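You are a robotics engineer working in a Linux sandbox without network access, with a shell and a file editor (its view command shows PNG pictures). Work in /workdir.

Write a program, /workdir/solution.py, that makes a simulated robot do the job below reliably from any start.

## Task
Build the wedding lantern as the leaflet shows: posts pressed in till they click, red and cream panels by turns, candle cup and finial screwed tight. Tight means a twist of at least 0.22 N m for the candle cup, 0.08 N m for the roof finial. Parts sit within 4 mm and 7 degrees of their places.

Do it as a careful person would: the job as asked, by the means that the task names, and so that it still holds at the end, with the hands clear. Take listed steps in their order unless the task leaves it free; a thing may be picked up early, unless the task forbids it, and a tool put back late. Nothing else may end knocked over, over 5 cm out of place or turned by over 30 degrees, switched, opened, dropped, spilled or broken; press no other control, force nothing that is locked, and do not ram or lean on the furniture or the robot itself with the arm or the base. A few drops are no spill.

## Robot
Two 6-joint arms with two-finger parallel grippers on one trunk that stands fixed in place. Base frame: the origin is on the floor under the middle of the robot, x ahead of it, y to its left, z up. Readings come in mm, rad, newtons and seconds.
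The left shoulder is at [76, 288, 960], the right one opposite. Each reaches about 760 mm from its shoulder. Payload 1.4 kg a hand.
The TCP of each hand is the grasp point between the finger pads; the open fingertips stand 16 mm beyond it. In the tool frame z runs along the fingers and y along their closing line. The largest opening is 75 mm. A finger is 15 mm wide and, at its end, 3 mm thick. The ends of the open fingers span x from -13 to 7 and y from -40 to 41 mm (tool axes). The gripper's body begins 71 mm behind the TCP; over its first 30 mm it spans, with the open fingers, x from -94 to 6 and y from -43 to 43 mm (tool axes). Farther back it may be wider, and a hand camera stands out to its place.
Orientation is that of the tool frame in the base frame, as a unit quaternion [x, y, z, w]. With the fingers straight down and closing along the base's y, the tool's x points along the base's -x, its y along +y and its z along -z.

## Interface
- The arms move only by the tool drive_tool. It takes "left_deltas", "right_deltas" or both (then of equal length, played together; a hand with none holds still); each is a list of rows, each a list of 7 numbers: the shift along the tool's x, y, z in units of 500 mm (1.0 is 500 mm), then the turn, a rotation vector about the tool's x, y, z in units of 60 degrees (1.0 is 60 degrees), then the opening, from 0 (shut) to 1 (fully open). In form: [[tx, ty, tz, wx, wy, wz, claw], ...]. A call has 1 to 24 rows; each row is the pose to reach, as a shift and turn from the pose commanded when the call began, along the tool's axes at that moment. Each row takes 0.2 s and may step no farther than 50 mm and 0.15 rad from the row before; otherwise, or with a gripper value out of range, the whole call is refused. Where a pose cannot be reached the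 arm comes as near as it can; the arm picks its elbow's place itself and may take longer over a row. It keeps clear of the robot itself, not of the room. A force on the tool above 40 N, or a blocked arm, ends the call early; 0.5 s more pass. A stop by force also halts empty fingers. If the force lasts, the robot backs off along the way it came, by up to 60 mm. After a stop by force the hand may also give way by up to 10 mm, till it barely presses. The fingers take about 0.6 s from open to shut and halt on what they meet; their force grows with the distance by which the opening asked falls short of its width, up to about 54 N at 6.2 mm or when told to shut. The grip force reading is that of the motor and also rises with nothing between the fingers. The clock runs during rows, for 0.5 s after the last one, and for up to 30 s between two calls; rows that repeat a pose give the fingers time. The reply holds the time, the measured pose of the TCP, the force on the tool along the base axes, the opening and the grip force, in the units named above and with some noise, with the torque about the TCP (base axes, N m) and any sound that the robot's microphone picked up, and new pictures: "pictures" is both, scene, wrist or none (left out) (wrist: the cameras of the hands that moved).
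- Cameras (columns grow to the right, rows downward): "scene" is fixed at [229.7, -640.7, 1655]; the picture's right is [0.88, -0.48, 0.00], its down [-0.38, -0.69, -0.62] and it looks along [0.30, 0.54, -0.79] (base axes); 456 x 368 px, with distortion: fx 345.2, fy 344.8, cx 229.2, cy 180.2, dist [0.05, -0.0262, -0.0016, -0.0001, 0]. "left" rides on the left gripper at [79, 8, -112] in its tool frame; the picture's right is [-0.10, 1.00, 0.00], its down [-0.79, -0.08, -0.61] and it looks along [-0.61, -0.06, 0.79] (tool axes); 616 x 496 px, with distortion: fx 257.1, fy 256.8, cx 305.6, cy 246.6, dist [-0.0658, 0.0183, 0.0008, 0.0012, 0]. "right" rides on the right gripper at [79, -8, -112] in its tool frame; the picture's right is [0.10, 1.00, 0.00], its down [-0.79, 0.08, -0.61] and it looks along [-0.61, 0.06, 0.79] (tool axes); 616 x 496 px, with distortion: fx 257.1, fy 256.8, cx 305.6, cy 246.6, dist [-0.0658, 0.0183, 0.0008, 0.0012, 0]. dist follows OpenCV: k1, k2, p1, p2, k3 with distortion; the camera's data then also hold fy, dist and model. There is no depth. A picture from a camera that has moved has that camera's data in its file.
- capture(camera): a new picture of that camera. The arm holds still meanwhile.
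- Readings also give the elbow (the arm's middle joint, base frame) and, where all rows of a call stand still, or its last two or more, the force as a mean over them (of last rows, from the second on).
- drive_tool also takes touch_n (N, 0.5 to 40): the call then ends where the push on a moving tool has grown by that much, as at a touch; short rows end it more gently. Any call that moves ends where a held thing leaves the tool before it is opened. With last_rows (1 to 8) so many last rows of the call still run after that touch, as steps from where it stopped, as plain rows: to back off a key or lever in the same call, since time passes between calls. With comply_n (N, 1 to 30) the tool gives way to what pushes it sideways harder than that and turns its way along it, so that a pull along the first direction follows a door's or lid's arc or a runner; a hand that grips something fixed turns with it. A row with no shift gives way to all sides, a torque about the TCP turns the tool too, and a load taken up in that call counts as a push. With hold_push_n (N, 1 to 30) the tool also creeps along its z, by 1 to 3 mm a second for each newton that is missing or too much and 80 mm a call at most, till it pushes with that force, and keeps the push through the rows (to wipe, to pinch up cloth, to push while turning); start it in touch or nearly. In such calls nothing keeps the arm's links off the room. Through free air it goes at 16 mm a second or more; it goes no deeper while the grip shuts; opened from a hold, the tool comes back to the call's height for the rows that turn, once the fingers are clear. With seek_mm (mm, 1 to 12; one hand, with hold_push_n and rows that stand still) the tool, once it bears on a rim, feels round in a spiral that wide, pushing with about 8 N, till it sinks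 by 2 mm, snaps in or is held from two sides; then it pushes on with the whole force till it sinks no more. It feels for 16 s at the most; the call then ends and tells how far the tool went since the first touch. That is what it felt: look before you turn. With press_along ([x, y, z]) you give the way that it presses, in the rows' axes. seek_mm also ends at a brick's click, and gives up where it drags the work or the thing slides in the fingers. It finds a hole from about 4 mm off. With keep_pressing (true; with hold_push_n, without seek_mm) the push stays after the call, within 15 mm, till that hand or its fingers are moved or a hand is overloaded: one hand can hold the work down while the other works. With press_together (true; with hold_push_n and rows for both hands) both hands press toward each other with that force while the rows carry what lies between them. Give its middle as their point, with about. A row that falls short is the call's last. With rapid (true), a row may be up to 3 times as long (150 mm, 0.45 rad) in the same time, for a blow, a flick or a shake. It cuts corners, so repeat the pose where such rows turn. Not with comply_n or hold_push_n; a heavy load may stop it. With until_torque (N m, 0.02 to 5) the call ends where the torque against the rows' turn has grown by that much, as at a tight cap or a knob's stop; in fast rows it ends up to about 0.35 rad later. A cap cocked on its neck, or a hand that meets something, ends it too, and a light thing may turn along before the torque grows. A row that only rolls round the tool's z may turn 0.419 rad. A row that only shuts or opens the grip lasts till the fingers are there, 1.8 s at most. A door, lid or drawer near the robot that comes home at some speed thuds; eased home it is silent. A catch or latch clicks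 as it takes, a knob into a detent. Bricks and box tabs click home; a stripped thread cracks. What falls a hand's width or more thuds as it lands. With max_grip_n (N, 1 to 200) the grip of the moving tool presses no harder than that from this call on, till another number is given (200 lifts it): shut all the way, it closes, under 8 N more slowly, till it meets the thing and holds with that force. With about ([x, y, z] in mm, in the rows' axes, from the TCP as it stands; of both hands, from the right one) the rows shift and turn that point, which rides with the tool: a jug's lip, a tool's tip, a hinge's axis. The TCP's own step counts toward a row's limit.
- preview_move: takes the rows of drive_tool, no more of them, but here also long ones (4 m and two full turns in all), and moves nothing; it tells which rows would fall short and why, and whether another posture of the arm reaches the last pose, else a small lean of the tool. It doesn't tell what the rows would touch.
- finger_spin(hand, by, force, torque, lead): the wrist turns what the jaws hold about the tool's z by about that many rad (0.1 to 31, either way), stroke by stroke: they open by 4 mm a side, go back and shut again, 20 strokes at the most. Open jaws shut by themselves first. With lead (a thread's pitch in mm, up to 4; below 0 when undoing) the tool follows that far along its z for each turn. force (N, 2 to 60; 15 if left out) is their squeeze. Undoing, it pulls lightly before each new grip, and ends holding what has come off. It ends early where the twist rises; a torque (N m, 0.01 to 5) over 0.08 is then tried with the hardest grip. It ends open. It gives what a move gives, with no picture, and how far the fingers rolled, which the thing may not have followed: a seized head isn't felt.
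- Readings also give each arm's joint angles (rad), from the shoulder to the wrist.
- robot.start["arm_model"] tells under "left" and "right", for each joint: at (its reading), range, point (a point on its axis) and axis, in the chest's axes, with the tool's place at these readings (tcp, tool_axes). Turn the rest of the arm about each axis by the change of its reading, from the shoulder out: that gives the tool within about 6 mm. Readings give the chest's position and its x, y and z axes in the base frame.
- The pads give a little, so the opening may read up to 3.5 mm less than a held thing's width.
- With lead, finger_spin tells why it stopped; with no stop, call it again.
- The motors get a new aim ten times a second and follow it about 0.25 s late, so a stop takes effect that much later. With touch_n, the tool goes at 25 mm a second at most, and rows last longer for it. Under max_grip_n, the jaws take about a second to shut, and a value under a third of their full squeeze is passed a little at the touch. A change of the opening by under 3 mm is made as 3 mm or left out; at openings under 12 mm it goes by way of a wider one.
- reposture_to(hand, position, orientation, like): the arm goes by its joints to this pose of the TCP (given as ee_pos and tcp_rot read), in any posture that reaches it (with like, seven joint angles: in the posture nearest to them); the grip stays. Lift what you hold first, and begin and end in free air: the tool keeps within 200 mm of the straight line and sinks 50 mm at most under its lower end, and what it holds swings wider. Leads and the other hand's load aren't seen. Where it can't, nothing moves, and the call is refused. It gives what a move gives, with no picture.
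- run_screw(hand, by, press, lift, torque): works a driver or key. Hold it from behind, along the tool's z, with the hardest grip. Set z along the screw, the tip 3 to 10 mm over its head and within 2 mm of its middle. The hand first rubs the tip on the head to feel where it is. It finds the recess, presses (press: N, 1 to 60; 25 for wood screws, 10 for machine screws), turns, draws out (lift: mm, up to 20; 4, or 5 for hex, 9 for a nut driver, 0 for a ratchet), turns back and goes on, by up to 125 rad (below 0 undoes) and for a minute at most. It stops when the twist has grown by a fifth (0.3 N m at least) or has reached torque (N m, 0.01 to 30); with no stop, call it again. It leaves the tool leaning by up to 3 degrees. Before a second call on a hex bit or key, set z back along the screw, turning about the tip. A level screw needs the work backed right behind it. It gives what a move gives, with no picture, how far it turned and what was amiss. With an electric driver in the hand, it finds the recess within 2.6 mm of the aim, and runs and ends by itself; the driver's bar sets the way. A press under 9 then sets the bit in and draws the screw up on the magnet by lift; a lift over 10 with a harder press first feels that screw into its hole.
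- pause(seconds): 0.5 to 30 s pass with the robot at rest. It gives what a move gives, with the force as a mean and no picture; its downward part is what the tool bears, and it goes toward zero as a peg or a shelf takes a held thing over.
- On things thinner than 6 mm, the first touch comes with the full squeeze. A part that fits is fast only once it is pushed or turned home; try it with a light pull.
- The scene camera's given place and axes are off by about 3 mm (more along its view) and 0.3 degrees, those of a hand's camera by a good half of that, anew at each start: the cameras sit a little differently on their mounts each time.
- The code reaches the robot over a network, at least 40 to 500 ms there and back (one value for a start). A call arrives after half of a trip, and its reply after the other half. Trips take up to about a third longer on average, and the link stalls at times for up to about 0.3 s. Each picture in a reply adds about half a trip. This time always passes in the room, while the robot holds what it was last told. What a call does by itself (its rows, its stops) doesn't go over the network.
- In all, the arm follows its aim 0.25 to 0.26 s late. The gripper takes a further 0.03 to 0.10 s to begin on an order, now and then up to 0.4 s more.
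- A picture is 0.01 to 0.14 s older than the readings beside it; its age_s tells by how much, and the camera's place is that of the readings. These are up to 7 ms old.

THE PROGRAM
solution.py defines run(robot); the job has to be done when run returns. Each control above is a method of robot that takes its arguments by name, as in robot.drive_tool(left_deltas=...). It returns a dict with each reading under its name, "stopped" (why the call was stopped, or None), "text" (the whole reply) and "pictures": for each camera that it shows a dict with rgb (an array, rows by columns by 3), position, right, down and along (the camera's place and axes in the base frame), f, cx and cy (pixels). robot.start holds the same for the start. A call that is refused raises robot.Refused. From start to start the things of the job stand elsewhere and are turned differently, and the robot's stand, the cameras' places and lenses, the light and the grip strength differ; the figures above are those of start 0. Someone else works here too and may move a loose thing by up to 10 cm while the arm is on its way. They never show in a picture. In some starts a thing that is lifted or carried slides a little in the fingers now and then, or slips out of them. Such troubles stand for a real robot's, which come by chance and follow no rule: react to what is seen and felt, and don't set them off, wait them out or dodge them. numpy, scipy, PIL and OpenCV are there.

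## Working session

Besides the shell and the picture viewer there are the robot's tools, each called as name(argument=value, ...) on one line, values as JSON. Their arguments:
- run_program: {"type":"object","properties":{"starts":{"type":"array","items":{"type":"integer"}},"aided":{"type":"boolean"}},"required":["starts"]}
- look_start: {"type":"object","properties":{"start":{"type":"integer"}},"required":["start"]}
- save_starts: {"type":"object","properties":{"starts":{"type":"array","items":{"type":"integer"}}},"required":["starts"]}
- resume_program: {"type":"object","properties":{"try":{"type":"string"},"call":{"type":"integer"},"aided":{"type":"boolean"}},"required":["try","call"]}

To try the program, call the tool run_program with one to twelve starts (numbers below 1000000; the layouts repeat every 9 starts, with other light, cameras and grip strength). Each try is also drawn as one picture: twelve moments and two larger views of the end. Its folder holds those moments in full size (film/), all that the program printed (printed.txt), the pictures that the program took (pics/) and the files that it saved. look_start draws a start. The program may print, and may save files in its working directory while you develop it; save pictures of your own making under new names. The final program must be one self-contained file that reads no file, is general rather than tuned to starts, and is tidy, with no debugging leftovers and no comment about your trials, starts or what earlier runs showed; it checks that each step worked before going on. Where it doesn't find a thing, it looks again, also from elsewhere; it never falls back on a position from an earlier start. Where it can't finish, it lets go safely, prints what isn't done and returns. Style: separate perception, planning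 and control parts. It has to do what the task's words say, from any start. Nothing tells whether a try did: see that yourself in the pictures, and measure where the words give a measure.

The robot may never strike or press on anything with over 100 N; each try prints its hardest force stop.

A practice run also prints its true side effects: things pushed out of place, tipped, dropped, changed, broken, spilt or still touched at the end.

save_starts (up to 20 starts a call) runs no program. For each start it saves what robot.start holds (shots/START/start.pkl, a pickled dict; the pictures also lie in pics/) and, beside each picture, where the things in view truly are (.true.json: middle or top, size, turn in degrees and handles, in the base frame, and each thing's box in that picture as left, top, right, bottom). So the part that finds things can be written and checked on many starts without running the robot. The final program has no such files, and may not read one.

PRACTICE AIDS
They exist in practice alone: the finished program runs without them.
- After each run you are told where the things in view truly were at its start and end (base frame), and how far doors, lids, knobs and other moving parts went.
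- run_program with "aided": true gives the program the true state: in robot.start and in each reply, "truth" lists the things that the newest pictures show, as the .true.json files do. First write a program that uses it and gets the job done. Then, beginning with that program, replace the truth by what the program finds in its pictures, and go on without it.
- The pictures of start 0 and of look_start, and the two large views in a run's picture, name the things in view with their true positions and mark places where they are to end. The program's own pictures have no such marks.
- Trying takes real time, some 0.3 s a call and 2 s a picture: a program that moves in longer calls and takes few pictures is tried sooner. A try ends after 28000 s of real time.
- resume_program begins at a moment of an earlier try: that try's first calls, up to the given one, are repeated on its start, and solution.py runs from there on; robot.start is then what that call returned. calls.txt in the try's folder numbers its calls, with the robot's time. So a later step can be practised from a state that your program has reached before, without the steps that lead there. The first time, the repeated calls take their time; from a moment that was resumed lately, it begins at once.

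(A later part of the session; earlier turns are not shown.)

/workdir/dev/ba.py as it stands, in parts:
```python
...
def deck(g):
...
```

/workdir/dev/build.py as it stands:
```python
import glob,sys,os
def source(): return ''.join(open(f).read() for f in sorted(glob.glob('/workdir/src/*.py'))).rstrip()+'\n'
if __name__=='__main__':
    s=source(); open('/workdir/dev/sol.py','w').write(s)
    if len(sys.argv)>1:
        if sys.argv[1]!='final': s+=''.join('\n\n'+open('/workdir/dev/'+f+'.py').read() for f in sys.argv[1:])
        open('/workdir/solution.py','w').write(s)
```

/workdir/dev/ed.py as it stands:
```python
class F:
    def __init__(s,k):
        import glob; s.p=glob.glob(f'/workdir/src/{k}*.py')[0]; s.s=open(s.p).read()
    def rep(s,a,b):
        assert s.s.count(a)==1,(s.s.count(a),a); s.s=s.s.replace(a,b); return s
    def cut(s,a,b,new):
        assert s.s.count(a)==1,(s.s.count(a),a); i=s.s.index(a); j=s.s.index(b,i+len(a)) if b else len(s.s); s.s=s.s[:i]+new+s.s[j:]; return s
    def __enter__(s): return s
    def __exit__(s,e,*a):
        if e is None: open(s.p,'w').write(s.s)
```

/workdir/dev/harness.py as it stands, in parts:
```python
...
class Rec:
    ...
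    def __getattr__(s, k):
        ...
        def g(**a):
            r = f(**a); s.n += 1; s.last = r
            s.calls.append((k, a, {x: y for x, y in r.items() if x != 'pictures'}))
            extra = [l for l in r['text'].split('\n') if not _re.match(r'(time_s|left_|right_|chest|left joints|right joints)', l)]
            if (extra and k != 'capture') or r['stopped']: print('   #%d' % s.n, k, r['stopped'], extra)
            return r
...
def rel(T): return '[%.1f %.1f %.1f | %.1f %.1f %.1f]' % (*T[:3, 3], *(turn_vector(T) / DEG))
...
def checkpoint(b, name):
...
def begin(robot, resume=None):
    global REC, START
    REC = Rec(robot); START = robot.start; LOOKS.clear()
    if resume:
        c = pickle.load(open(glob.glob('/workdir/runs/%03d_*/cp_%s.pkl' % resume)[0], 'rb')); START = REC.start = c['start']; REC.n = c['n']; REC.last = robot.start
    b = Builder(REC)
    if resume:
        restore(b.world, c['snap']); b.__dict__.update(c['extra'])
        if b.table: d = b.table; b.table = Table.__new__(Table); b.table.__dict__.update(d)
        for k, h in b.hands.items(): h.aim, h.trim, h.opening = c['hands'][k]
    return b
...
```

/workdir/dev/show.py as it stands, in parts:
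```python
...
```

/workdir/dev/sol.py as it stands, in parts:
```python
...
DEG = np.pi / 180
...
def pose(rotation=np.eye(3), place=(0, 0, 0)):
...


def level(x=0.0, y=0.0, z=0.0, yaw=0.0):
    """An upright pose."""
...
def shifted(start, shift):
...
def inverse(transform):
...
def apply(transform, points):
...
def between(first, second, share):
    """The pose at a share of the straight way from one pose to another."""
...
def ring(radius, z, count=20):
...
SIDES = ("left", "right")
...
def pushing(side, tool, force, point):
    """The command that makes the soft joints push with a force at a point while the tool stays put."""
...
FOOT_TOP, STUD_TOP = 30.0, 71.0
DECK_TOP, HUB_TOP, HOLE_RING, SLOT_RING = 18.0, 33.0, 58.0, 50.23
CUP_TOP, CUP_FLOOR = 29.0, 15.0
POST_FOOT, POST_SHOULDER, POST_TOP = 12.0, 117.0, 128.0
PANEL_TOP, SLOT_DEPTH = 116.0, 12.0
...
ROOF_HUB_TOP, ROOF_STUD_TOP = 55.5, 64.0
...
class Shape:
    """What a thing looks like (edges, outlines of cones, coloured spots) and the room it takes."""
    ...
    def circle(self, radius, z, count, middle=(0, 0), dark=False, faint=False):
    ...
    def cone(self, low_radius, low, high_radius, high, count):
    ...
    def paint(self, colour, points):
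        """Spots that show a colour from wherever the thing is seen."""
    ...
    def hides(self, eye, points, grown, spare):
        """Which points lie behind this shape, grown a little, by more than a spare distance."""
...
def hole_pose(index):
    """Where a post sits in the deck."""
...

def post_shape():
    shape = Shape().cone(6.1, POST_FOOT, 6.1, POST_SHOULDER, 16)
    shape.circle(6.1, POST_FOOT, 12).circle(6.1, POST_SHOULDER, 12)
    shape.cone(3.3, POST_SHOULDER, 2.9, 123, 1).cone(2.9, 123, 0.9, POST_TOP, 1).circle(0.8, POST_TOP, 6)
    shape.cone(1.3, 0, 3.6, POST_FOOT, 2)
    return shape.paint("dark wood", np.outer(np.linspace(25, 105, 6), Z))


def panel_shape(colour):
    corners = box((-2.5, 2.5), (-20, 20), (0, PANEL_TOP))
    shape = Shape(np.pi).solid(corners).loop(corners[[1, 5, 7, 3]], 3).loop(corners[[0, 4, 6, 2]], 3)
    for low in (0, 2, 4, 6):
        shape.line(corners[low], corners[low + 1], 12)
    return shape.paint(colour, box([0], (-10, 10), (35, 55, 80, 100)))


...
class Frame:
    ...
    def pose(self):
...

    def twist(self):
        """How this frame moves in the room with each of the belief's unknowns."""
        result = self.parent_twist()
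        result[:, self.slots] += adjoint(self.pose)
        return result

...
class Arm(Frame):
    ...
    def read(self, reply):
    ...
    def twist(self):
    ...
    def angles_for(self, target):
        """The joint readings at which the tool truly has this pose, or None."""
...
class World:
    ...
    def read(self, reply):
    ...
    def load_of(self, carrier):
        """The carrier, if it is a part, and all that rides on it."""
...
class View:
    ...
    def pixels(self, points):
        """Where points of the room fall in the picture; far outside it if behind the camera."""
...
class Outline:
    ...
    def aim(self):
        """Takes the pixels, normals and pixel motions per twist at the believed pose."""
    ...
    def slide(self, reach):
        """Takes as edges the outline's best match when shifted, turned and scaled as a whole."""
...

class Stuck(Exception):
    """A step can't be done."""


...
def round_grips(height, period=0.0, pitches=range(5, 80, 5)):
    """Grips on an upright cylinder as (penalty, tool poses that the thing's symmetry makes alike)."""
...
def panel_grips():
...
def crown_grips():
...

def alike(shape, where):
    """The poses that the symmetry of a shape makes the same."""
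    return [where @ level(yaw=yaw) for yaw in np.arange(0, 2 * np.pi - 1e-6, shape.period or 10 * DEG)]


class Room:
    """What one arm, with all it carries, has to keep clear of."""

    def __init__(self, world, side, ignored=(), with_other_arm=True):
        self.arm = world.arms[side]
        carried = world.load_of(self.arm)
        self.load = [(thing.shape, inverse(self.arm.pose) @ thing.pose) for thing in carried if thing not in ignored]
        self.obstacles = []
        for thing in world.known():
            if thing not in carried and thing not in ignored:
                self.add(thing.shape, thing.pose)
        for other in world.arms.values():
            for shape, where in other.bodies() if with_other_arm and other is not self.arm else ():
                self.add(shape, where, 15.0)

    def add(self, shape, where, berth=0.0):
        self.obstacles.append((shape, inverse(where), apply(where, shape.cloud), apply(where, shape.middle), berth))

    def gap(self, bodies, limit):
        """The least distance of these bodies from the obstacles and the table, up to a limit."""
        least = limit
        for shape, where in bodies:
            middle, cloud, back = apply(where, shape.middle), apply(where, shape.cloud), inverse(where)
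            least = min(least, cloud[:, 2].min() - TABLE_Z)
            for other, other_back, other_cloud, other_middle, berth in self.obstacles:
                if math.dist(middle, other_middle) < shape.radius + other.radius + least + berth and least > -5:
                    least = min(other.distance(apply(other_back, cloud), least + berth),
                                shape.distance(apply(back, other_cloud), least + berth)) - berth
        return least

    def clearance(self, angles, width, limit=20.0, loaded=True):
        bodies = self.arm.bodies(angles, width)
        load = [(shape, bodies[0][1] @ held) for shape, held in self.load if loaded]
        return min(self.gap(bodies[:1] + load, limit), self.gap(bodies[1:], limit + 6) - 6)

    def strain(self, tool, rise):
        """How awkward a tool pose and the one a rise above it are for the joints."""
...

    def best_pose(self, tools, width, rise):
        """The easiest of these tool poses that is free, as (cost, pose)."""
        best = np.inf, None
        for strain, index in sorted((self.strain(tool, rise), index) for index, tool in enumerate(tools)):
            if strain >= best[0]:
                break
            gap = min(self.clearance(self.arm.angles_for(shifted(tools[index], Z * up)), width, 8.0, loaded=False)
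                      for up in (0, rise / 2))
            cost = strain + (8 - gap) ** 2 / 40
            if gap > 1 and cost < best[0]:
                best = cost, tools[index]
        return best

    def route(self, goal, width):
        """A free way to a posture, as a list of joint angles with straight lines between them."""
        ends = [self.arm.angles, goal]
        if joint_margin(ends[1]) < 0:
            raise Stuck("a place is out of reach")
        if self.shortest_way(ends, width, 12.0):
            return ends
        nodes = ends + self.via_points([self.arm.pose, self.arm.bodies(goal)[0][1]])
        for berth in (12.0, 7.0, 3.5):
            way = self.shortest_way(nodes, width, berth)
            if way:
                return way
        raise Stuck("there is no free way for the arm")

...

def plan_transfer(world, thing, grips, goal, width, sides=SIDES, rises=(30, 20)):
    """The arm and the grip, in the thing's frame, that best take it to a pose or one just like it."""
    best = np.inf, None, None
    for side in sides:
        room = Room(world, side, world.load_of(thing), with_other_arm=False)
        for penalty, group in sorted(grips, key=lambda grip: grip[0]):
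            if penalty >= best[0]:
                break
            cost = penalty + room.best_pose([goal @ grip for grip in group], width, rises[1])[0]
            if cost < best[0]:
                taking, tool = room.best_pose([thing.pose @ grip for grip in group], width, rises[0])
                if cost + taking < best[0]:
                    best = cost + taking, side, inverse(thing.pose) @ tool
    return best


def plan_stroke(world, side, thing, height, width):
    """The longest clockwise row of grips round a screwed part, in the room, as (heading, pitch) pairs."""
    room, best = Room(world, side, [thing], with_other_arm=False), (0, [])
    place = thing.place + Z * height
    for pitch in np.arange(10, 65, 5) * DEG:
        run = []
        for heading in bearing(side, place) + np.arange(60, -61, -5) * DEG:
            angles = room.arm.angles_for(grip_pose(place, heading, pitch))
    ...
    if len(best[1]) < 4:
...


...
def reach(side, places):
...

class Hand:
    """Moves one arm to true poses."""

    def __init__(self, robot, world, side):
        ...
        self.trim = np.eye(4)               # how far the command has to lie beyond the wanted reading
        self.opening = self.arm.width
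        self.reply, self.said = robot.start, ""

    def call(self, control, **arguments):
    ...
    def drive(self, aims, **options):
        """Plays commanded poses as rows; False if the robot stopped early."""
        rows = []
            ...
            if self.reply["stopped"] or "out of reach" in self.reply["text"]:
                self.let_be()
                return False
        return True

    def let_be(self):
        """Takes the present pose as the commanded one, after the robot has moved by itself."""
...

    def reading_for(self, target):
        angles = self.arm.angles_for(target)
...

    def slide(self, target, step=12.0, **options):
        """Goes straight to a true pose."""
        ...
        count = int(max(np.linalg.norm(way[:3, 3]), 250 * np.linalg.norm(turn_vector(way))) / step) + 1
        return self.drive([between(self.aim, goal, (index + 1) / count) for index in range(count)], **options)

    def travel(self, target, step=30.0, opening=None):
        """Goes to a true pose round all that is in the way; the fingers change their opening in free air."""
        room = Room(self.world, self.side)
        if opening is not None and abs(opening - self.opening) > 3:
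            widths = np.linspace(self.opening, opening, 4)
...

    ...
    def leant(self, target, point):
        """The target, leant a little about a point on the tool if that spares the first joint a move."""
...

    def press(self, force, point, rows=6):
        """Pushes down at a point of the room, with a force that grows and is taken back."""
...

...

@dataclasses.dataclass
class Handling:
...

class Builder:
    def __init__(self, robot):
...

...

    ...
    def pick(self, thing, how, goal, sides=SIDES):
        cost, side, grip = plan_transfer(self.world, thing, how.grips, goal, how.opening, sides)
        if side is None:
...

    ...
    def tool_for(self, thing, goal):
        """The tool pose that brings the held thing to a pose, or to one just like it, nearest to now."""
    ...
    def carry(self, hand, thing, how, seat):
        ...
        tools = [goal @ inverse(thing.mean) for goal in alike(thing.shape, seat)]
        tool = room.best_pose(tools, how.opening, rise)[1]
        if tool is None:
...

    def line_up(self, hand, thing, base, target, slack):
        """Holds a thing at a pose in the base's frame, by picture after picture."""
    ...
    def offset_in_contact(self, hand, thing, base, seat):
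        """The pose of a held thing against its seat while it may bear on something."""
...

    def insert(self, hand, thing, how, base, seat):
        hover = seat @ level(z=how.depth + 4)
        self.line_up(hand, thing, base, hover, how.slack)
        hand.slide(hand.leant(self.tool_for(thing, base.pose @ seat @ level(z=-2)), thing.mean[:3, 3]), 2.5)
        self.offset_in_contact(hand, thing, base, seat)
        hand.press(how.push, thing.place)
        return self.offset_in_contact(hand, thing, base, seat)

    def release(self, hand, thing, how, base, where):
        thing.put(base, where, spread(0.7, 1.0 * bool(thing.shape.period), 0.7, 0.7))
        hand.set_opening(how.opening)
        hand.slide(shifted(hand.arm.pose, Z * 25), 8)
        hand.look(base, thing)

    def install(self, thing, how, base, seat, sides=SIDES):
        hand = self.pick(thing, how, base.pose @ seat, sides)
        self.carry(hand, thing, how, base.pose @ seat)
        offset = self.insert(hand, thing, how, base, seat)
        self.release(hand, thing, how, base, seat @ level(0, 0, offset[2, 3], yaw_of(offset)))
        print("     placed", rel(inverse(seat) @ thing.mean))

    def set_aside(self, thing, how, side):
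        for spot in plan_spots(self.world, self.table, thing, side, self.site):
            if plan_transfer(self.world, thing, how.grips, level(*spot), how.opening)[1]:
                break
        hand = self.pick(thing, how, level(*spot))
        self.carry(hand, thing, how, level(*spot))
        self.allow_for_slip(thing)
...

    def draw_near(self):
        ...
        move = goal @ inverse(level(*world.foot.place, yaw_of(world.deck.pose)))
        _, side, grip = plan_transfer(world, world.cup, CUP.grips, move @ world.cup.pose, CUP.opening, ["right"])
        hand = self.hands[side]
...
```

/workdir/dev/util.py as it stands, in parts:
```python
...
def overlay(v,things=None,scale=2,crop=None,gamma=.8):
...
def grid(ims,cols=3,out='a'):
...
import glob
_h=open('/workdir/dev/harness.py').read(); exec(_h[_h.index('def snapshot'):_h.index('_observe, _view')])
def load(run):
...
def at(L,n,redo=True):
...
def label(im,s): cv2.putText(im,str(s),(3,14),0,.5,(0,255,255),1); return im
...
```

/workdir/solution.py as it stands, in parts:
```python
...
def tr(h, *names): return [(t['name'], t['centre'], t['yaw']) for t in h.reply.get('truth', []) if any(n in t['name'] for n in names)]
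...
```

```bash
cd /workdir; for r in 009 010; do echo "--- $r"; sed -n '/^def script(/,$p' runs/${r}_*/solution.py | cut -c1-330; done; grep -v "stops so far" runs/010_start0/printed.txt | cut -c1-170 | tail -42; grep -il "reposture_to" runs/*/solution.py
```

```text
--- 009
def script(robot):
    b = begin(robot, (8, 'cup')); w = b.world; h = b.hands['right']
    cs = lambda: w.deck.pose @ level(0, 0, HUB_TOP)
    def look(s=1):
        w.cup.loosen(spread(.5*s, 0, 0.3*s, 0.3*s)); h.look(w.deck, w.cup); print('   seen', rel(inverse(cs()) @ w.cup.pose), 'deck yaw %.1f' % (yaw_of(w.deck.pose) / DEG), w.deck.place)
    grip = inverse(w.cup.mean); g0 = np.arctan2(-grip[0, 1], grip[1, 1]); pitch = np.arccos(-grip[2, 2]); B = bearing('right', w.deck.place)
    room = Room(w, 'right', [w.cup]); print('pitch', pitch / DEG)
    for p in (30, 35, 40, 45, 50):
        ok = [a for a in range(-90, 91, 5) if np.isfinite(room.best_pose([grip_pose(cs()[:3, 3] + Z * 25, B + a * DEG, p * DEG)], 54, 5)[0])]; print(p, ok[:1], ok[-1:])
    def tool(a, up): return level(*(cs()[:3, 3] + Z * up), B + a * DEG - g0) @ inverse(w.cup.mean)
    h.settle(tool(30, 12), w.cup.mean[:3, 3]); look(); h.settle(tool(30, 12), w.cup.mean[:3, 3]); look()
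    h.slide(tool(30, 2), 3); print(h.force()); look()
    up = (inverse(cs()) @ w.cup.pose)[2, 3]
    for k in range(12):
        h.drive([h.reading_for(tool(a, up - 2)) @ h.trim for a in range(25, -31, -5)])
        print(k, 'F', h.force(), 'M', h.reply['right_moment'], rel(inverse(cs()) @ w.cup.pose))
        w.cup.attach(w.deck); h.set_opening(52); look(2); up = (inverse(cs()) @ w.cup.pose)[2, 3]
        w.cup.attach(h.arm); w.cup.mean = inverse(grip); w.cup.attach(w.deck)
        w.cup.put(w.deck, level(0, 0, HUB_TOP + up), spread(1, 0, .5, .5))
        tl = lambda a: level(*(cs()[:3, 3] + Z * up), B + a * DEG - g0) @ grip
        h.drive([h.reading_for(tl(a)) @ h.trim for a in range(-22, 31, 7)]); h.settle(tl(30), tolerance=1, tries=2)
        h.set_opening(0); w.cup.attach(h.arm); w.cup.mean = inverse(grip)
    checkpoint(b, 'screw')
--- 010
def script(robot):
    b = begin(robot, (9, 'screw')); w = b.world; h = b.hands['right']
    cs = lambda: w.deck.pose @ level(0, 0, HUB_TOP)
    B = bearing('right', w.deck.place); up = 2.7
    def tl(a, dz=0): return grip_pose(w.cup.place * [1, 1, 0] + Z * (cs()[2, 3] + up + 21 + dz), B + a * DEG, 30 * DEG)
    w.cup.attach(w.deck); a0 = 30
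    for k in range(10):
        h.drive([h.reading_for(tl(a, -1)) @ h.trim for a in range(a0 - 7, -45, -7)]); print('M', h.reply['right_moment'], h.force())
        h.set_opening(52); a0 = 40
        h.drive([h.reading_for(tl(a)) @ h.trim for a in range(-37, 41, 7)])
        w.cup.loosen(spread(.1, 0, .1, .4)); w.deck.loosen(spread(0, 1, .2, 0)); h.look(w.deck, w.cup); up = (inverse(cs()) @ w.cup.pose)[2, 3]; print(k, 'up %.2f yaw %.2f' % (up, yaw_of(w.deck.pose) / DEG))
        h.settle(tl(40), tolerance=1, tries=2); h.set_opening(0)
        if up < 0.5: break
    checkpoint(b, 'near')
    for k in range(4):
        for a in range(30, -45, -10):
            h.slide(tl(a)); h.drive([h.aim] * 3); lag = turn_vector(h.arm.reading @ inverse(h.aim)) / DEG
            print(a, 'M', h.reply['right_moment'], 'F', h.force(), 'lag', lag, 'q', (h.arm.angles - joint_angles('right', h.aim)) / DEG)
        h.set_opening(52)
        h.drive([h.reading_for(tl(a)) @ h.trim for a in range(-37, 41, 7)])
        w.cup.loosen(spread(.1, 0, .1, .4)); w.deck.loosen(spread(0, 20, 1, 0)); h.look(w.deck, w.cup); up = (inverse(cs()) @ w.cup.pose)[2, 3]; print(k, 'up %.2f yaw %.2f' % (up, yaw_of(w.deck.pose) / DEG), [(t['centre'], t['yaw']) for t in h.reply['truth'] if t['name'] in ('lantern deck', 'candle cup')])
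        h.settle(tl(40), tolerance=1, tries=2); h.set_opening(0)
== checkpoint near call 225 t 0.0 318.4
30 M [0.0, 0.19, 0.33] F [5.7 2.  0. ] lag [-0.2  0.   1.8] q [ 0.1 -0.3  0.9 -0.1 -0.6 -1.6]
20 M [-0.07, -0.08, 0.6] F [ 5.3  1.6 -0.1] lag [-0.5  0.1  3.5] q [ 0.   0.   0.3  0.6 -1.5 -3.2]
10 M [-0.09, -0.04, 0.53] F [-5.2 -1.8  0.5] lag [-0.9  0.7  3.5] q [ 0.1  0.2 -0.2  1.3 -1.5 -3.2]
0 M [0.04, 0.01, 0.6] F [3.7 0.5 1.5] lag [-0.8  0.6  3.8] q [ 0.2 -0.1  0.6  0.5 -1.6 -3.3]
-10 M [0.08, 0.11, 0.42] F [-2.8 -1.6 -0.4] lag [-0.2  1.   3. ] q [ 0.1 -0.   0.3  0.5 -1.7 -2.2]
-20 M [0.0, 0.17, 0.54] F [4.  2.6 0.3] lag [-0.1  0.9  3.6] q [ 0.  -0.3  0.8 -0.2 -2.2 -2.9]
-30 M [0.06, -0.02, 0.6] F [-5.9 -3.4  0.2] lag [-0.2  1.2  3.8] q [ 0.1 -0.7  1.4 -0.5 -2.2 -3.2]
-40 M [-0.01, 0.31, 0.48] F [-5.5 -1.9  0.6] lag [-0.3  1.4  3.6] q [ 0.  -0.7  1.1 -0.1 -2.  -3.2]
  look #244 right deck False n179 a0.25 d[-11.4   1.8  -0.9] candle cup True n98 a0.88 d[-10.7   1.7  -0.7] seen 1 missed ['deck', 'roof'] 0.2s
0 up 0.54 yaw 37.53 [([588.0, -62.0, 786.0], -124.0), ([588.0, -61.0, 817.0], -147.0)]
30 M [0.0, 0.0, 0.43] F [ 2.1 -0.7  1. ] lag [-1.6  2.2  2.2] q [ 0.1  0.2  0.2  2.9 -0.3 -2.3]
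   #250 drive_tool stopped in row 4 (right hand): the held thing left the tool; the commanded pose is now the measured one ['stopped in row 4 (right hand): the held thing
20 M [-0.02, 0.07, 0.0] F [ 0.3 -1.2 -0.1] lag [ 0.3 -0.5  0.1] q [-0.1 -0.   0.2 -0.7 -0.2 -0.2]
10 M [0.0, 0.04, 0.08] F [-11.1  -6.7   5. ] lag [-3.2  6.3  0.3] q [-0.2 -0.2 -0.1  7.5  0.2 -0.6]
0 M [0.03, 0.0, 0.05] F [-5.7 -2.6  9.6] lag [-3.2  6.4  0.7] q [-0.1 -0.6  0.6  7.2 -0.1 -0.8]
-10 M [0.01, 0.01, 0.06] F [-10.6  -4.7   6.5] lag [-3.6  6.6  0.9] q [ 0.1 -0.4  0.1  7.7 -0.  -0.9]
-20 M [-0.02, 0.02, 0.06] F [-10.8  -4.5   5.7] lag [-3.7  6.7  1.1] q [ 0.1 -0.4  0.3  7.6 -0.2 -1.1]
-30 M [-0.06, -0.01, 0.02] F [-4.1  1.   7.3] lag [-3.5  6.7  1.5] q [ 0.1 -0.7  1.1  6.8 -0.6 -1.4]
-40 M [-0.03, 0.04, -0.01] F [-8.8 -4.2  3. ] lag [-3.4  6.3  1.4] q [ 0.  -0.6  0.9  6.3 -0.4 -1.4]
  look #266 right deck False n186 a0.16 d[-7.8  8.   1. ] candle cup True n52 a0.96 d[-8.2  7.9  1.6] seen 3 missed ['deck', 'foot'] 0.3s
1 up 1.12 yaw 33.75 [([590.0, -61.0, 786.0], -123.0), ([590.0, -61.0, 817.0], -146.0)]
30 M [-0.02, -0.12, 0.57] F [4.8 2.2 2.1] lag [ 1.2 -1.9  4.3] q [ 0.2 -0.  -0.  -1.1 -2.5 -3.5]
20 M [-0.24, -0.31, 0.39] F [2.9 3.3 3.7] lag [ 1.1 -1.7  4. ] q [ 0.2 -0.1  0.2 -1.4 -2.4 -3.1]
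10 M [-0.24, -0.33, 0.29] F [-5.4 -0.4  0.6] lag [ 0.7 -1.1  3.7] q [ 0.1  0.  -0.2 -0.7 -2.2 -2.8]
0 M [-0.18, -0.03, 0.53] F [3.1 2.8 1.6] lag [ 0.3 -1.6  4.2] q [ 0.1 -0.1 -0.  -1.4 -2.1 -3.5]
-10 M [-0.09, 0.04, 0.66] F [3.1 0.9 2.1] lag [-0.1 -1.4  4.1] q [ 0.1 -0.1  0.2 -1.5 -1.8 -3.7]
-20 M [-0.14, 0.04, 0.56] F [-4.2 -2.7  0.4] lag [-0.2 -1.3  4. ] q [ 0.1 -0.2  0.2 -1.8 -1.6 -3.7]
-30 M [-0.2, 0.11, 0.54] F [-4.  -3.2 -0.1] lag [-0.3 -1.   3.7] q [ 0.1 -0.3  0.5 -1.9 -1.3 -3.6]
-40 M [-0.1, 0.14, 0.55] F [-2.5 -2.3  1.2] lag [-0.5 -0.5  3.7] q [ 0.1 -0.1 -0.3 -1.1 -1.2 -3.7]
  look #288 right deck False n191 a0.24 d[ 1.5 10.3 -0.3] candle cup True n97 a0.78 d[ 1.4 10.7 -0.4] seen 3 missed ['deck', 'foot'] 0.3s
2 up 1.00 yaw 10.81 [([593.0, -52.0, 786.0], -171.0), ([593.0, -52.0, 817.0], 157.0)]
30 M [0.04, 0.16, 0.26] F [-1.2 -1.6 -0.6] lag [ 1.2 -2.2  2.2] q [ 0.   0.3 -0.7 -1.6 -1.3 -1.8]
20 M [0.06, -0.02, 0.57] F [6.8 1.3 2.2] lag [ 0.5 -2.6  3.5] q [ 0.  -0.3  0.5 -2.2 -1.4 -3.2]
10 M [-0.08, 0.05, 0.62] F [3.7 0.1 1.4] lag [-0.3 -2.   4.4] q [ 0.   0.  -0.2 -1.1 -1.5 -4.3]
0 M [-0.14, 0.22, 0.66] F [ 2.3 -0.6  4.2] lag [-0.4 -1.2  3.9] q [-0.  -0.1 -0.1 -0.7 -1.4 -3.8]
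-10 M [0.0, 0.11, 0.61] F [-5.7 -4.3  2.8] lag [-0.7 -0.5  3.9] q [ 0.1 -0.2 -0.1 -0.2 -1.4 -3.7]
-20 M [-0.04, 0.02, 0.6] F [-6.1 -3.6  1.4] lag [-0.7  0.   4. ] q [-0.  -0.2 -0.1 -0.  -1.6 -3.8]
-30 M [-0.15, 0.19, 0.63] F [1.5 1.4 4.7] lag [-0.7  0.3  4.6] q [-0.  -0.5  0.5 -0.5 -1.8 -4.4]
-40 M [-0.01, 0.02, 0.56] F [-5.7 -3.4  2. ] lag [-0.8  0.   3.6] q [ 0.  -0.2 -0.4 -0.2 -0.9 -3.7]
  look #310 right deck True n189 a0.84 d[-8.9  9.4 -0.5] candle cup True n98 a0.97 d[-8.3  9.1 -1.1] seen 3 missed ['foot', 'candle'] 0.3s
3 up 0.35 yaw 13.95 [([580.0, -45.0, 786.0], 135.0), ([581.0, -45.0, 817.0], 99.0)]
```

```bash
cd /workdir/dev; cp -r ../src ../src_bak2; python3 - <<'E'
from ed import F
with F('b') as f:
    f.rep("POST_FOOT, POST_SHOULDER, POST_TOP = 12.0, 117.0, 128.0","POST_FOOT, POST_SHOULDER, POST_TOP = 12.0, 116.7, 128.0")
    f.cut("def post_shape():","def panel_shape",'''def post_shape():
    shape = Shape().cone(1.7, 0, 3.7, 4, 2).cone(3.7, 4, 3.7, POST_FOOT, 2).circle(1.7, 0, 12)
    shape.cone(6.1, POST_FOOT, 6.1, POST_SHOULDER, 16).circle(6.1, POST_FOOT + 0.5, 12).circle(6.1, POST_SHOULDER, 12)
    shape.cone(3, POST_SHOULDER, 3, 122.5, 1).cone(3, 122.5, 1, POST_TOP, 1).circle(1, POST_TOP, 6)
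    return shape.paint("dark wood", np.outer(np.linspace(25, 105, 6), Z))


''')
with F('e') as f:
    f.rep('''class Stuck(Exception):
    """A step can't be done."""
''','''class Stuck(Exception):
    """A step can't be done as things stand."""
''')
    f.rep('''        self.arm = world.arms[side]
        carried''','''        self.arm, self.eye = world.arms[side], world.cameras[side].mean[:3, 3]
        carried''')
    f.cut("    def best_pose(","    def route(",'''    def screened(self, tool, points):
        """The share of these points that the hand's camera can't see from a tool pose."""
        hidden = np.zeros(len(points), bool)
        for shape, back, *_ in self.obstacles:
            hidden |= shape.hides(apply(back @ tool, self.eye), apply(back, points), 2.0, 12.0)
        return hidden.mean()

    def best_pose(self, tools, width, rise, watched=None):
        """The easiest of these tool poses that is free and shows the watched points, as (cost, pose)."""
        best = np.inf, None
        for cost, index in sorted((self.strain(tool, rise), index) for index, tool in enumerate(tools)):
            if cost >= best[0]:
                break
            gap = min(self.clearance(self.arm.angles_for(shifted(tools[index], Z * up)), width, 8.0, loaded=False)
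                      for up in (0, rise / 2))
            cost += (8 - gap) ** 2 / 40
            if watched is not None:
                cost += 2 * self.screened(shifted(tools[index], Z * rise / 2), watched)
            if gap > 1 and cost < best[0]:
                best = cost, tools[index]
        return best

''')
    f.cut("def plan_transfer(","def plan_stroke(",'''def plan_transfer(world, thing, how, goal, sides=SIDES):
    """The arm and the grip, in the thing's frame, that best take it to a pose or one just like it."""
    best = np.inf, None, None
    for side in sides:
        room = Room(world, side, world.load_of(thing), with_other_arm=False)
        for penalty, group in sorted(how.grips, key=lambda grip: grip[0]):
            if penalty >= best[0]:
                break
            cost = penalty + room.best_pose([goal @ grip for grip in group], how.opening, 20, how.mouth(goal))[0]
            if cost < best[0]:
                taking, tool = room.best_pose([thing.pose @ grip for grip in group], how.opening, 30)
                if cost + taking < best[0]:
                    best = cost + taking, side, inverse(thing.pose) @ tool
    return best[1:]


''')
    f.cut("def alike(","class Room",'''def alike(shape, where):
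    """The poses that the symmetry of a shape makes the same."""
    return [where @ level(yaw=yaw) for yaw in np.arange(0, 2 * np.pi - 1e-6, shape.period or 10 * DEG)]


@dataclasses.dataclass
class Handling:
    """How a part is held and put in."""

    grips: list
    width: float                # of the part between the pads
    depth: float                # how far over its seat it first meets the lantern
    lift: float = 20.0          # how far it is raised straight out of where it waits
    slack: float = 0.6          # how near it has to be lined up
    rest: float = 2.0           # how far over its seat it may come to rest before it is pressed or screwed
    squeeze: float = 200.0
    spare: float = 16.0         # how much wider than the part the fingers open
    outside: float = 0.0        # how far outside its seat it is brought first

    @property
    def opening(self):
        return self.width + self.spare

    def mouth(self, seat):
        """Points round where the part goes in."""
        return apply(seat, ring(7, self.depth + 1, 8))


DECK = Handling(round_grips(DECK_TOP + 11, np.pi / 3), 32.4, STUD_TOP - FOOT_TOP, slack=1.0, spare=20)
CUP = Handling(round_grips(21), 40, 8, slack=0.8, rest=6.5)
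CANDLE = Handling(round_grips(29), 31, CUP_TOP - CUP_FLOOR, rest=3, squeeze=20)
POST = Handling(round_grips(100), 12.2, POST_FOOT, lift=22, slack=0.8, rest=8, spare=18)
PANEL = Handling(panel_grips(), 5, SLOT_DEPTH, lift=30, slack=0.5, rest=6, outside=18)
CROWN = Handling(crown_grips(), 24.2, POST_TOP - POST_SHOULDER, slack=0.8, rest=3)
ROOF = Handling(round_grips(48, np.pi / 3, range(5, 90, 5)), 26, 9, slack=0.8, rest=3, spare=20)
FINIAL = Handling(round_grips(11.5), 24, ROOF_STUD_TOP - ROOF_HUB_TOP, rest=7)


''')
with F('f') as f:
    f.rep('''class Hand:
    """Moves one arm to true poses."""
''','''class Halted(Stuck):
    """The robot ended a move early."""


class Hand:
    """Moves one arm to true poses."""
''')
    f.rep('''        self.opening = self.arm.width
''','''        self.aim_is_sure = False
        self.opening = self.arm.width
''')
    f.rep('''"""Plays commanded poses as rows; False if the robot stopped early."""''','''"""Plays commanded poses as rows."""''')
    f.cut('''                self.let_be()
''','''    def reading_for''','''                self.aim, self.trim, self.aim_is_sure = self.arm.reading, np.eye(4), False
                raise Halted(self.reply["stopped"] or "the arm fell short")

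    def regain_aim(self):
        """Commands the present pose outright, since rows only add to a command that a stop has changed."""
        if not self.aim_is_sure:
            self.aim, self.trim, self.aim_is_sure = self.arm.reading, np.eye(4), True
            self.call(self.robot.reposture_to, hand=self.side, position=self.aim[:3, 3].tolist(),
                      orientation=Rotation.from_matrix(self.aim[:3, :3]).as_quat().tolist(),
                      like=list(self.reply[f"{self.side}_joint angles"]))

''')
    f.rep("        return self.drive([between(self.aim, goal","        self.drive([between(self.aim, goal")
    f.rep('''        room = Room(self.world, self.side)
        if opening''','''        self.regain_aim()
        room = Room(self.world, self.side)
        if opening''')
    f.cut("    def press(","    def twist(",'''    def press(self, force, point):
        """Pushes down at a point of the room, with a force that grows and is taken back."""
        rest, shares = self.aim, np.linspace(0, 1, int(force / 4) + 2)
        loads = [pushing(self.side, rest, -Z * force * share, point) for share in shares]
        try:
            self.drive(loads[1:] + loads[-1:] * 2)
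            print("     pressed", self.force())
            self.drive(loads[-2::-1])
        except Halted:
            self.drive([rest])

''')
with F('g') as f:
    f.cut("@dataclasses.dataclass","class Builder","")
    f.rep('''        cost, side, grip = plan_transfer(self.world, thing, how.grips, goal, how.opening, sides)''','''        side, grip = plan_transfer(self.world, thing, how, goal, sides)''')
    f.rep("room.best_pose(tools, how.opening, rise)[1]","room.best_pose(tools, how.opening, rise, how.mouth(seat))[1]")
    f.rep("plan_transfer(self.world, thing, how.grips, level(*spot), how.opening)[1]","plan_transfer(self.world, thing, how, level(*spot))[0]")
    f.rep('''_, side, grip = plan_transfer(world, world.cup, CUP.grips, move @ world.cup.pose, CUP.opening, ["right"])''','''side, grip = plan_transfer(world, world.cup, CUP, move @ world.cup.pose, ["right"])''')
    f.cut("    def insert(","    def release(",'''    def insert(self, hand, thing, how, base, seat):
        """Lets a held thing into its seat, and tells its pose against the seat."""
        hover = seat @ level(z=how.depth + 4)
        if how.outside:
            self.line_up(hand, thing, base, shifted(hover, seat[:3, 0] * how.outside + Z * 3), 1.2)
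        for _ in range(5):
            self.line_up(hand, thing, base, hover, how.slack)
            above = hand.aim
            for height in (how.depth - 7, -2) if how.depth - how.rest > 5 else (-1,):
                hand.slide(hand.leant(self.tool_for(thing, base.pose @ seat @ level(z=height)), thing.mean[:3, 3]), 2.5)
                offset = self.offset_in_contact(hand, thing, base, seat)
                if offset[2, 3] > max(how.rest, height + 5):
                    break
            else:
                return offset
            hand.drive([between(hand.aim, above, share) for share in np.linspace(0.2, 1, 5)])
        raise Stuck(f"the {thing.name} doesn't go in")

    def click_in(self, hand, thing, base, seat):
        for force in (14, 22, 27, 30):
            if "click" in hand.said:
                break
            hand.press(force, thing.place)
            self.offset_in_contact(hand, thing, base, seat)
        return self.offset_in_contact(hand, thing, base, seat)

''')
    f.rep('''        offset = self.insert(hand, thing, how, base, seat)
''','''        hand.said = ""
        offset = self.insert(hand, thing, how, base, seat)
        if how is POST:
            offset = self.click_in(hand, thing, base, seat)
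''')
s=open('harness.py').read()
s=s.replace("left joints|right joints)","left joints|right joints|stops so far|stopped in row)")
s=s.replace("for k, h in b.hands.items(): h.aim, h.trim, h.opening = c['hands'][k]","for k, h in b.hands.items(): h.aim, h.trim, h.opening = c['hands'][k]; h.reply = robot.start")
s+='''def tr(h, *names): return [(t['name'], t['centre'], t['yaw'], t['tilt']) for t in h.reply.get('truth', []) if any(n in t['name'] for n in names)]
'''
open('harness.py','w').write(s)
E
cat > x.py <<'E'
def script(robot):
    b = begin(robot, (15, 'near')); w = b.world; h = b.hands['right']
    print(rel(inverse(h.aim) @ h.arm.reading)); r0 = h.arm.reading; h.regain_aim(); print(h.reply['text']); h.drive([h.aim]); print('moved', rel(inverse(r0) @ h.arm.reading))
    order = sorted(range(6), key=lambda i: -reach('right', (w.deck.pose @ hole_pose(i))[:3, 3]))
    for k in range(6):
        print('POST', k); b.install(w.posts[k], POST, w.deck, hole_pose(order[k]), ['right']); print(tr(h, 'post'))
        checkpoint(b, 'post%d' % k)
E
python3 build.py harness x
```

```text
(no output)
```

resume_program(try="015_start0", call=348, aided=true)

```text
start 0: the program ran to its end; ended at 590 s after 82 calls; force stops 0; side effects: lant post is still touched; picture: runs/018_start0/film.png
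truly, at the start (base frame, mm): lantern deck middle [533.0, 154.0, 756.0], turned -98.0 degrees; battery candle middle [460.0, -56.0, 768.0], turned -119.0 degrees; wedding panel middle [477.0, -225.0, 803.0], turned -90.0 degrees; blossom panel middle [476.0, -387.0, 803.0], turned -90.0 degrees; wedding panel middle [477.0, -279.0, 803.0], turned -90.0 degrees; blossom panel middle [476.0, -441.0, 803.0], turned -90.0 degrees; wedding panel middle [476.0, -333.0, 803.0], turned -90.0 degrees; blossom panel middle [475.0, -495.0, 803.0], turned -90.0 degrees; lantern crown middle [661.0, 361.0, 748.0], turned -98.0 degrees; lantern roof middle [696.0, 180.0, 772.0], turned -96.0 degrees; candle cup middle [493.0, 36.0, 754.0], turned -108.0 degrees; lantern post middle [548.0, -226.0, 818.0], turned -90.0 degrees; lantern post middle [548.0, -280.0, 818.0], turned -90.0 degrees; lantern post middle [547.0, -334.0, 818.0], turned -90.0 degrees; lantern post middle [547.0, -388.0, 818.0], turned -90.0 degrees; lantern post middle [547.0, -442.0, 818.0], turned -90.0 degrees
truly, at the end (base frame, mm): lantern deck middle [504.0, -76.0, 786.0], turned -95.0 degrees; battery candle middle [505.0, -76.0, 846.0], turned -120.0 degrees; wedding panel middle [477.0, -225.0, 803.0], turned -90.0 degrees; blossom panel middle [476.0, -387.0, 803.0], turned -90.0 degrees; wedding panel middle [477.0, -279.0, 803.0], turned -90.0 degrees; blossom panel middle [476.0, -441.0, 803.0], turned -90.0 degrees; wedding panel middle [476.0, -333.0, 803.0], turned -90.0 degrees; blossom panel middle [475.0, -495.0, 803.0], turned -90.0 degrees; lantern crown middle [661.0, 361.0, 748.0], turned -98.0 degrees; lantern roof middle [696.0, 180.0, 772.0], turned -96.0 degrees; candle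 cup middle [504.0, -76.0, 817.0], turned -111.0 degrees; lantern post middle [557.0, -52.0, 841.0], turned -56.0 degrees; lantern post middle [507.0, -20.0, 856.0], turned -57.0 degrees; lantern post middle [547.0, -334.0, 818.0], turned -90.0 degrees; lantern post middle [547.0, -388.0, 818.0], turned -90.0 degrees; lantern post middle [547.0, -442.0, 818.0], turned -90.0 degrees
0.6  0.3] seen 7 missed [] 0.3s
     miss 2.60 [-2.0 2.9 -2.1 | 0.1 1.4 -139.9] slack -0.22
  look #411 right deck True n107 a0.94 d[-0.2 -0.3  0.4] post 2 True n55 a0.64 d[-1.  -0.7  0.1] seen 7 missed [] 0.3s
     miss 1.40 [-1.4 1.5 -1.4 | 0.2 1.1 -139.9] slack -0.19
  look #413 right deck True n105 a0.88 d[-0.2  0.7 -0.1] post 2 False n55 a0.45 d[ 0.  0. -0.] seen 6 missed ['post 2'] 0.3s
     miss 0.85 [-0.8 0.3 0.1 | 0.2 0.6 -139.9] slack -0.25
  look #415 right deck True n105 a0.88 d[-0.  0. -0.] post 2 False n55 a0.44 d[ 0.  0. -0.] seen 6 missed ['post 2'] 0.2s
     miss 0.41 [-0.8 0.3 0.1 | 0.2 0.6 -139.9] slack -0.25
  look #417 right deck True n106 a0.91 d[-0.6 -0.7 -3. ] post 2 True n55 a0.58 d[-0.7 -0.5  0.4] seen 7 missed [] 0.3s
     offset [0.8 -1.4 13.9 | 0.6 -1.1 -139.9] [-2.9 -1.7 12.1]
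  look #419 right deck True n104 a0.88 d[-0.3 -0.2 -0.2] post 2 False n55 a0.45 d[ 0.  0. -0.] seen 6 missed ['post 2'] 0.3s
     miss 0.60 [0.9 -1.4 2.3 | 0.6 -0.4 -139.9] slack -0.17
  look #421 right deck True n105 a0.87 d[-0.6 -0.6 -2.6] post 2 True n56 a0.59 d[0.9 0.6 0.5] seen 7 missed [] 0.3s
     offset [4.1 -5.0 13.2 | 1.2 -2.4 -139.8] [-2.2 -0.5 13.5]
  look #423 right deck True n104 a0.88 d[-0.3 -0.3  0.1] post 2 True n58 a0.52 d[-2.9 -2.   0.3] seen 7 missed [] 0.3s
     miss 2.37 [-1.0 1.4 2.4 | -0.2 2.0 -139.8] slack -0.16
  look #425 right deck True n105 a0.90 d[0.3 0.3 0.7] post 2 True n58 a0.55 d[-0.7 -0.4  0.1] seen 7 missed [] 0.3s
     miss 1.84 [-1.4 2.2 -1.3 | 0.1 1.1 -139.8] slack -0.20
  look #427 right deck True n104 a0.89 d[ 0.4 -0.2  0.4] post 2 True n58 a0.59 d[ 0.  -0.   0.2] seen 7 missed [] 0.3s
     miss 0.78 [-0.3 0.9 -1.1 | 0.3 0.1 -139.8] slack -0.15
  look #429 right deck True n101 a0.89 d[-1.1 -0.  -2.9] post 2 True n59 a0.56 d[-3.  -2.1  0.6] seen 7 missed [] 0.3s
     offset [-0.2 0.7 13.5 | 0.1 0.8 -139.7] [-1.4 -1.3 11.5]
Traceback (most recent call last):
  File "solution.py", line 1749, in run
    try: script(robot)
         ~~~~~~^^^^^^^
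  File "solution.py", line 1760, in script
    print('POST', k); b.install(w.posts[k], POST, w.deck, hole_pose(order[k]), ['right']); print(tr(h, 'post'))
                      ~~~~~~~~~^^^^^^^^^^^^^^^^^^^^^^^^^^^^^^^^^^^^^^^^^^^^^^^^^^^^^^^^^^
  File "solution.py", line 1639, in install
    offset = self.insert(hand, thing, how, base, seat)
  File "solution.py", line 1619, in insert
    raise Stuck(f"the {thing.name} doesn't go in")
<run_path>.Stuck: the post 2 doesn't go in
```

```bash
cd /workdir/dev; cut -c1-190 ../runs/018_start0/printed.txt | head -75
```

```text
[1.9 0.0 0.8 | -0.1 0.1 -0.1]
time_s: 474.7
left_ee_pos: [370.8, 353.4, 999.2]
left_tcp_rot: [-0.071, 0.991, 0.006, 0.115]
left_wrist_force: [2.0, -1.0, 0.8]
left_moment: [0.02, 0.01, 0.01]
left_width: 50.3
left_grasp_force: 0.1
left_joint angles: [-0.171, 0.12, 0.0, 1.607, 1.183, 1.562, -0.028]
left_elbow: [111.0, 309.0, 1222.1]
right_ee_pos: [491.7, -70.8, 866.2]
right_tcp_rot: [-0.201, 0.924, 0.066, 0.32]
right_wrist_force: [0.5, -0.6, -1.0]
right_moment: [0.0, 0.02, 0.04]
right_width: 56.2
right_grasp_force: 0.0
right_joint angles: [0.501, 0.504, 0.0, 1.752, 0.222, 1.621, 0.056]
right_elbow: [188.9, -228.9, 1191.0]
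chest position: [-0.0, -0.1, 959.9]
chest axes: [[1.0, 0.0, 0.0], [0.0, 1.0, 0.0], [0.0, 0.0, 1.0]]
moved [0.1 -0.4 0.3 | 0.1 0.1 -0.0]
POST 0
  look #354 right post 1 True n59 a0.81 d[-1.1 -2.6  0.5] seen 8 missed ['candle'] 0.4s
  look #356 right post 1 True n59 a0.88 d[-0.2  0.4 -0.1] seen 7 missed ['candle'] 0.3s
  look #361 right deck True n74 a0.99 d[-3.2  2.5 -0.3] post 1 True n58 a0.95 d[0.5 0.1 0.5] seen 5 missed ['candle'] 0.3s
     miss 5.65 [2.6 -4.3 10.3 | 0.4 -0.8 -80.4] slack -0.27
  look #363 right deck True n88 a0.95 d[-0.2  0.8  0.2] post 1 True n58 a0.84 d[0.2 0.1 0.2] seen 5 missed ['candle'] 0.2s
     miss 0.90 [-1.0 -1.2 -0.4 | 0.5 0.3 -80.3] slack -0.22
  look #365 right deck True n80 a0.99 d[-0.7 -0.  -0.3] post 1 True n58 a0.91 d[-0.2 -0.2  0.1] seen 5 missed ['candle'] 0.2s
     miss 0.70 [0.8 -0.2 0.9 | 0.6 0.5 -80.3] slack -0.23
   #366 drive_tool None ['heard: snap']
  look #367 right deck True n96 a0.95 d[ 0.2  0.5 -0.4] post 1 True n47 a0.94 d[-0.  -0.2  0.2] seen 6 missed [] 0.3s
     offset [-2.6 -0.8 2.3 | 0.6 0.6 -80.3] [1.1 0.1 8. ]
     pressed [-3.6 -2.  20.6]
  look #370 right deck True n95 a0.97 d[-0.1  0.6 -0.6] post 1 True n47 a0.91 d[0.5 0.3 0.3] seen 6 missed [] 0.3s
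     offset [-2.4 -0.7 2.4 | 0.8 0.2 -79.9] [-6.6 -3.9  3.2]
     pressed [-3.6 -1.5 24.5]
  look #373 right deck True n96 a0.98 d[-0.  0. -1.] post 1 True n47 a0.89 d[0.6 0.3 0.3] seen 5 missed ['candle'] 0.3s
     offset [-2.4 -0.8 2.4 | 0.9 0.3 -79.9] [-6.9 -3.4  3.2]
     pressed [ 0.2  0.  30.5]
  look #376 right deck True n96 a0.95 d[-0.1  0.6 -1. ] post 1 True n47 a0.96 d[1.1 0.8 0.4] seen 5 missed ['candle'] 0.3s
     offset [-2.3 -0.8 2.5 | 1.1 -0.1 -79.6] [-6.3 -3.1  4.7]
     pressed [ 1.4  0.8 35.5]
  look #379 right deck True n96 a0.94 d[-0.3  0.9 -1. ] post 1 True n47 a0.96 d[1.4 1.1 0.4] seen 6 missed [] 0.3s
     offset [-2.4 -0.7 2.4 | 1.2 -0.2 -79.7] [-8.7 -4.6  3.3]
  look #380 right deck True n96 a0.97 d[-0.3  0.9 -1.1] post 1 True n47 a0.96 d[1.5 1.2 0.4] seen 5 missed ['candle'] 0.3s
     offset [-2.3 -0.8 2.5 | 1.2 -0.1 -79.7] [-9.2 -3.3  2.7]
  look #383 right deck True n70 a0.96 d[-0.6  0.   0.1] post 1 True n59 a0.95 d[-1.8 -1.3  0.2] seen 5 missed ['candle'] 0.3s
     placed [-1.7 -0.8 2.6 | 0.8 -0.6 -79.7]
[('lantern post', [557.0, -52.0, 841.0], -56.0, 0), ('lantern post', [548.0, -280.0, 818.0], -90.0, 0), ('lantern post', [547.0, -334.0, 818.0], -90.0, 0), ('lantern post', [547.0, -388.0, 8
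== checkpoint post0 call 383 t 473.8 525.3
POST 1
  look #385 right post 2 True n49 a0.86 d[-0.5 -3.2  0.7] seen 12 missed [] 0.3s
  look #387 right post 2 True n47 a0.91 d[-0.5  0.  -0.4] seen 8 missed ['post 1'] 0.3s
  look #393 right deck True n107 a0.94 d[-2.7  2.   0.1] post 2 True n54 a0.91 d[ 0.2 -0.4  0.3] seen 7 missed [] 0.2s
     miss 4.49 [-2.4 -3.2 9.0 | -0.4 -0.4 -140.0] slack -0.23
  look #395 right deck True n110 a0.95 d[-0.3  0.2  0.3] post 2 True n54 a0.85 d[ 0.1 -0.   0.3] seen 7 missed [] 0.2s
     miss 0.82 [-1.1 1.2 -2.0 | 0.4 0.2 -139.8] slack -0.16
  look #397 right deck True n105 a0.96 d[-0.1  0.3 -0.3] post 2 True n54 a0.85 d[-0.2 -0.1  0.2] seen 7 missed [] 0.2s
     miss 0.41 [0.3 -1.0 1.0 | 0.6 -0.6 -139.9] slack -0.12
  look #399 right deck True n92 a0.92 d[-1.5 -0.5 -2.5] post 2 True n59 a0.71 d[-9.2 -6.5  0.7] seen 7 missed [] 0.3s
     offset [1.6 -2.3 14.0 | -0.6 3.4 -139.8] [-0.3  1.5 12.7]
  look #401 right deck True n107 a0.90 d[-0.8  0.  -0.2] post 2 False n54 a0.37 d[ 0.  0. -0.] seen 6 missed ['post 2'] 0.3s
     miss 1.30 [0.7 -1.1 1.6 | 0.7 -0.3 -140.0] slack -0.22
  look #403 right deck True n107 a0.92 d[-0.2  0.7  0.1] post 2 False n54 a0.43 d[ 0.  0. -0.] seen 6 missed ['post 2'] 0.2s
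     miss 0.51 [0.2 -0.6 0.6 | 0.7 -0.1 -140.0] slack -0.26
  look #405 right deck True n100 a0.92 d[-1.2 -0.1 -2.7] post 2 True n58 a0.67 d[-7.3 -5.1  1.6] seen 7 missed [] 0.3s
     offset [-3.1 3.6 13.9 | -0.7 3.8 -139.9] [ 0.8  0.2 15.2]
  look #407 right deck True n108 a0.92 d[-1.1  0.6 -0.2] post 2 True n55 a0.53 d[-1.5 -1.1  0.9] seen 7 missed [] 0.3s
     miss 1.27 [-0.7 1.0 1.6 | 0.2 1.2 -139.9] slack -0.20
  look #409 right deck True n110 a0.89 d[0.6 0.1 0.5] post 2 True n54 a0.56 d[-0.7 -0.6  0.3] seen 7 missed [] 0.3s
     miss 2.60 [-2.0 2.9 -2.1 | 0.1 1.4 -139.9] slack -0.22
  look #411 right deck True n107 a0.94 d[-0.2 -0.3  0.4] post 2 True n55 a0.64 d[-1.  -0.7  0.1] seen 7 missed [] 0.3s
     miss 1.40 [-1.4 1.5 -1.4 | 0.2 1.1 -139.9] slack -0.19
  look #413 right deck True n105 a0.88 d[-0.2  0.7 -0.1] post 2 False n55 a0.45 d[ 0.  0. -0.] seen 6 missed ['post 2'] 0.3s
```

```bash
cd /workdir/dev; python3 show.py 18 393 397 399 401 403 405 365 367 383 -s 5 -z "post 2@8" -w 50 -c 3 -g 0.65; python3 - <<'E'
from util import *
L=load(18); ims=[]
for n in (393,397,399,401,403,405,365,367,383):
    v=at(L,n,False); im=overlay(v,scale=4,gamma=.65); p=v.world.posts[1 if n>383 else 0]; c=(np.array([615,495])-v.pixels(apply(p.pose,Z*8)))*4; x,y=c.astype(int)
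    ims.append(label(im[y-220:y+150,x-220:x+220].copy(),n))
grid(ims,3)
E
```

```text
Traceback (most recent call last):
  File "/workdir/dev/show.py", line 15, in <module>
    ims.append(label(im,n))
               ~~~~~^^^^^^
  File "/workdir/dev/util.py", line 51, in label
    def label(im,s): cv2.putText(im,str(s),(3,14),0,.5,(0,255,255),1); return im
                     ~~~~~~~~~~~^^^^^^^^^^^^^^^^^^^^^^^^^^^^^^^^^^^^^
cv2.error: OpenCV(4.12.0) :-1: error: (-5:Bad argument) in function 'putText'
> Overload resolution failed:
>  - Layout of the output array img is incompatible with cv::Mat
>  - Expected Ptr<cv::UMat> for argument 'img'
```

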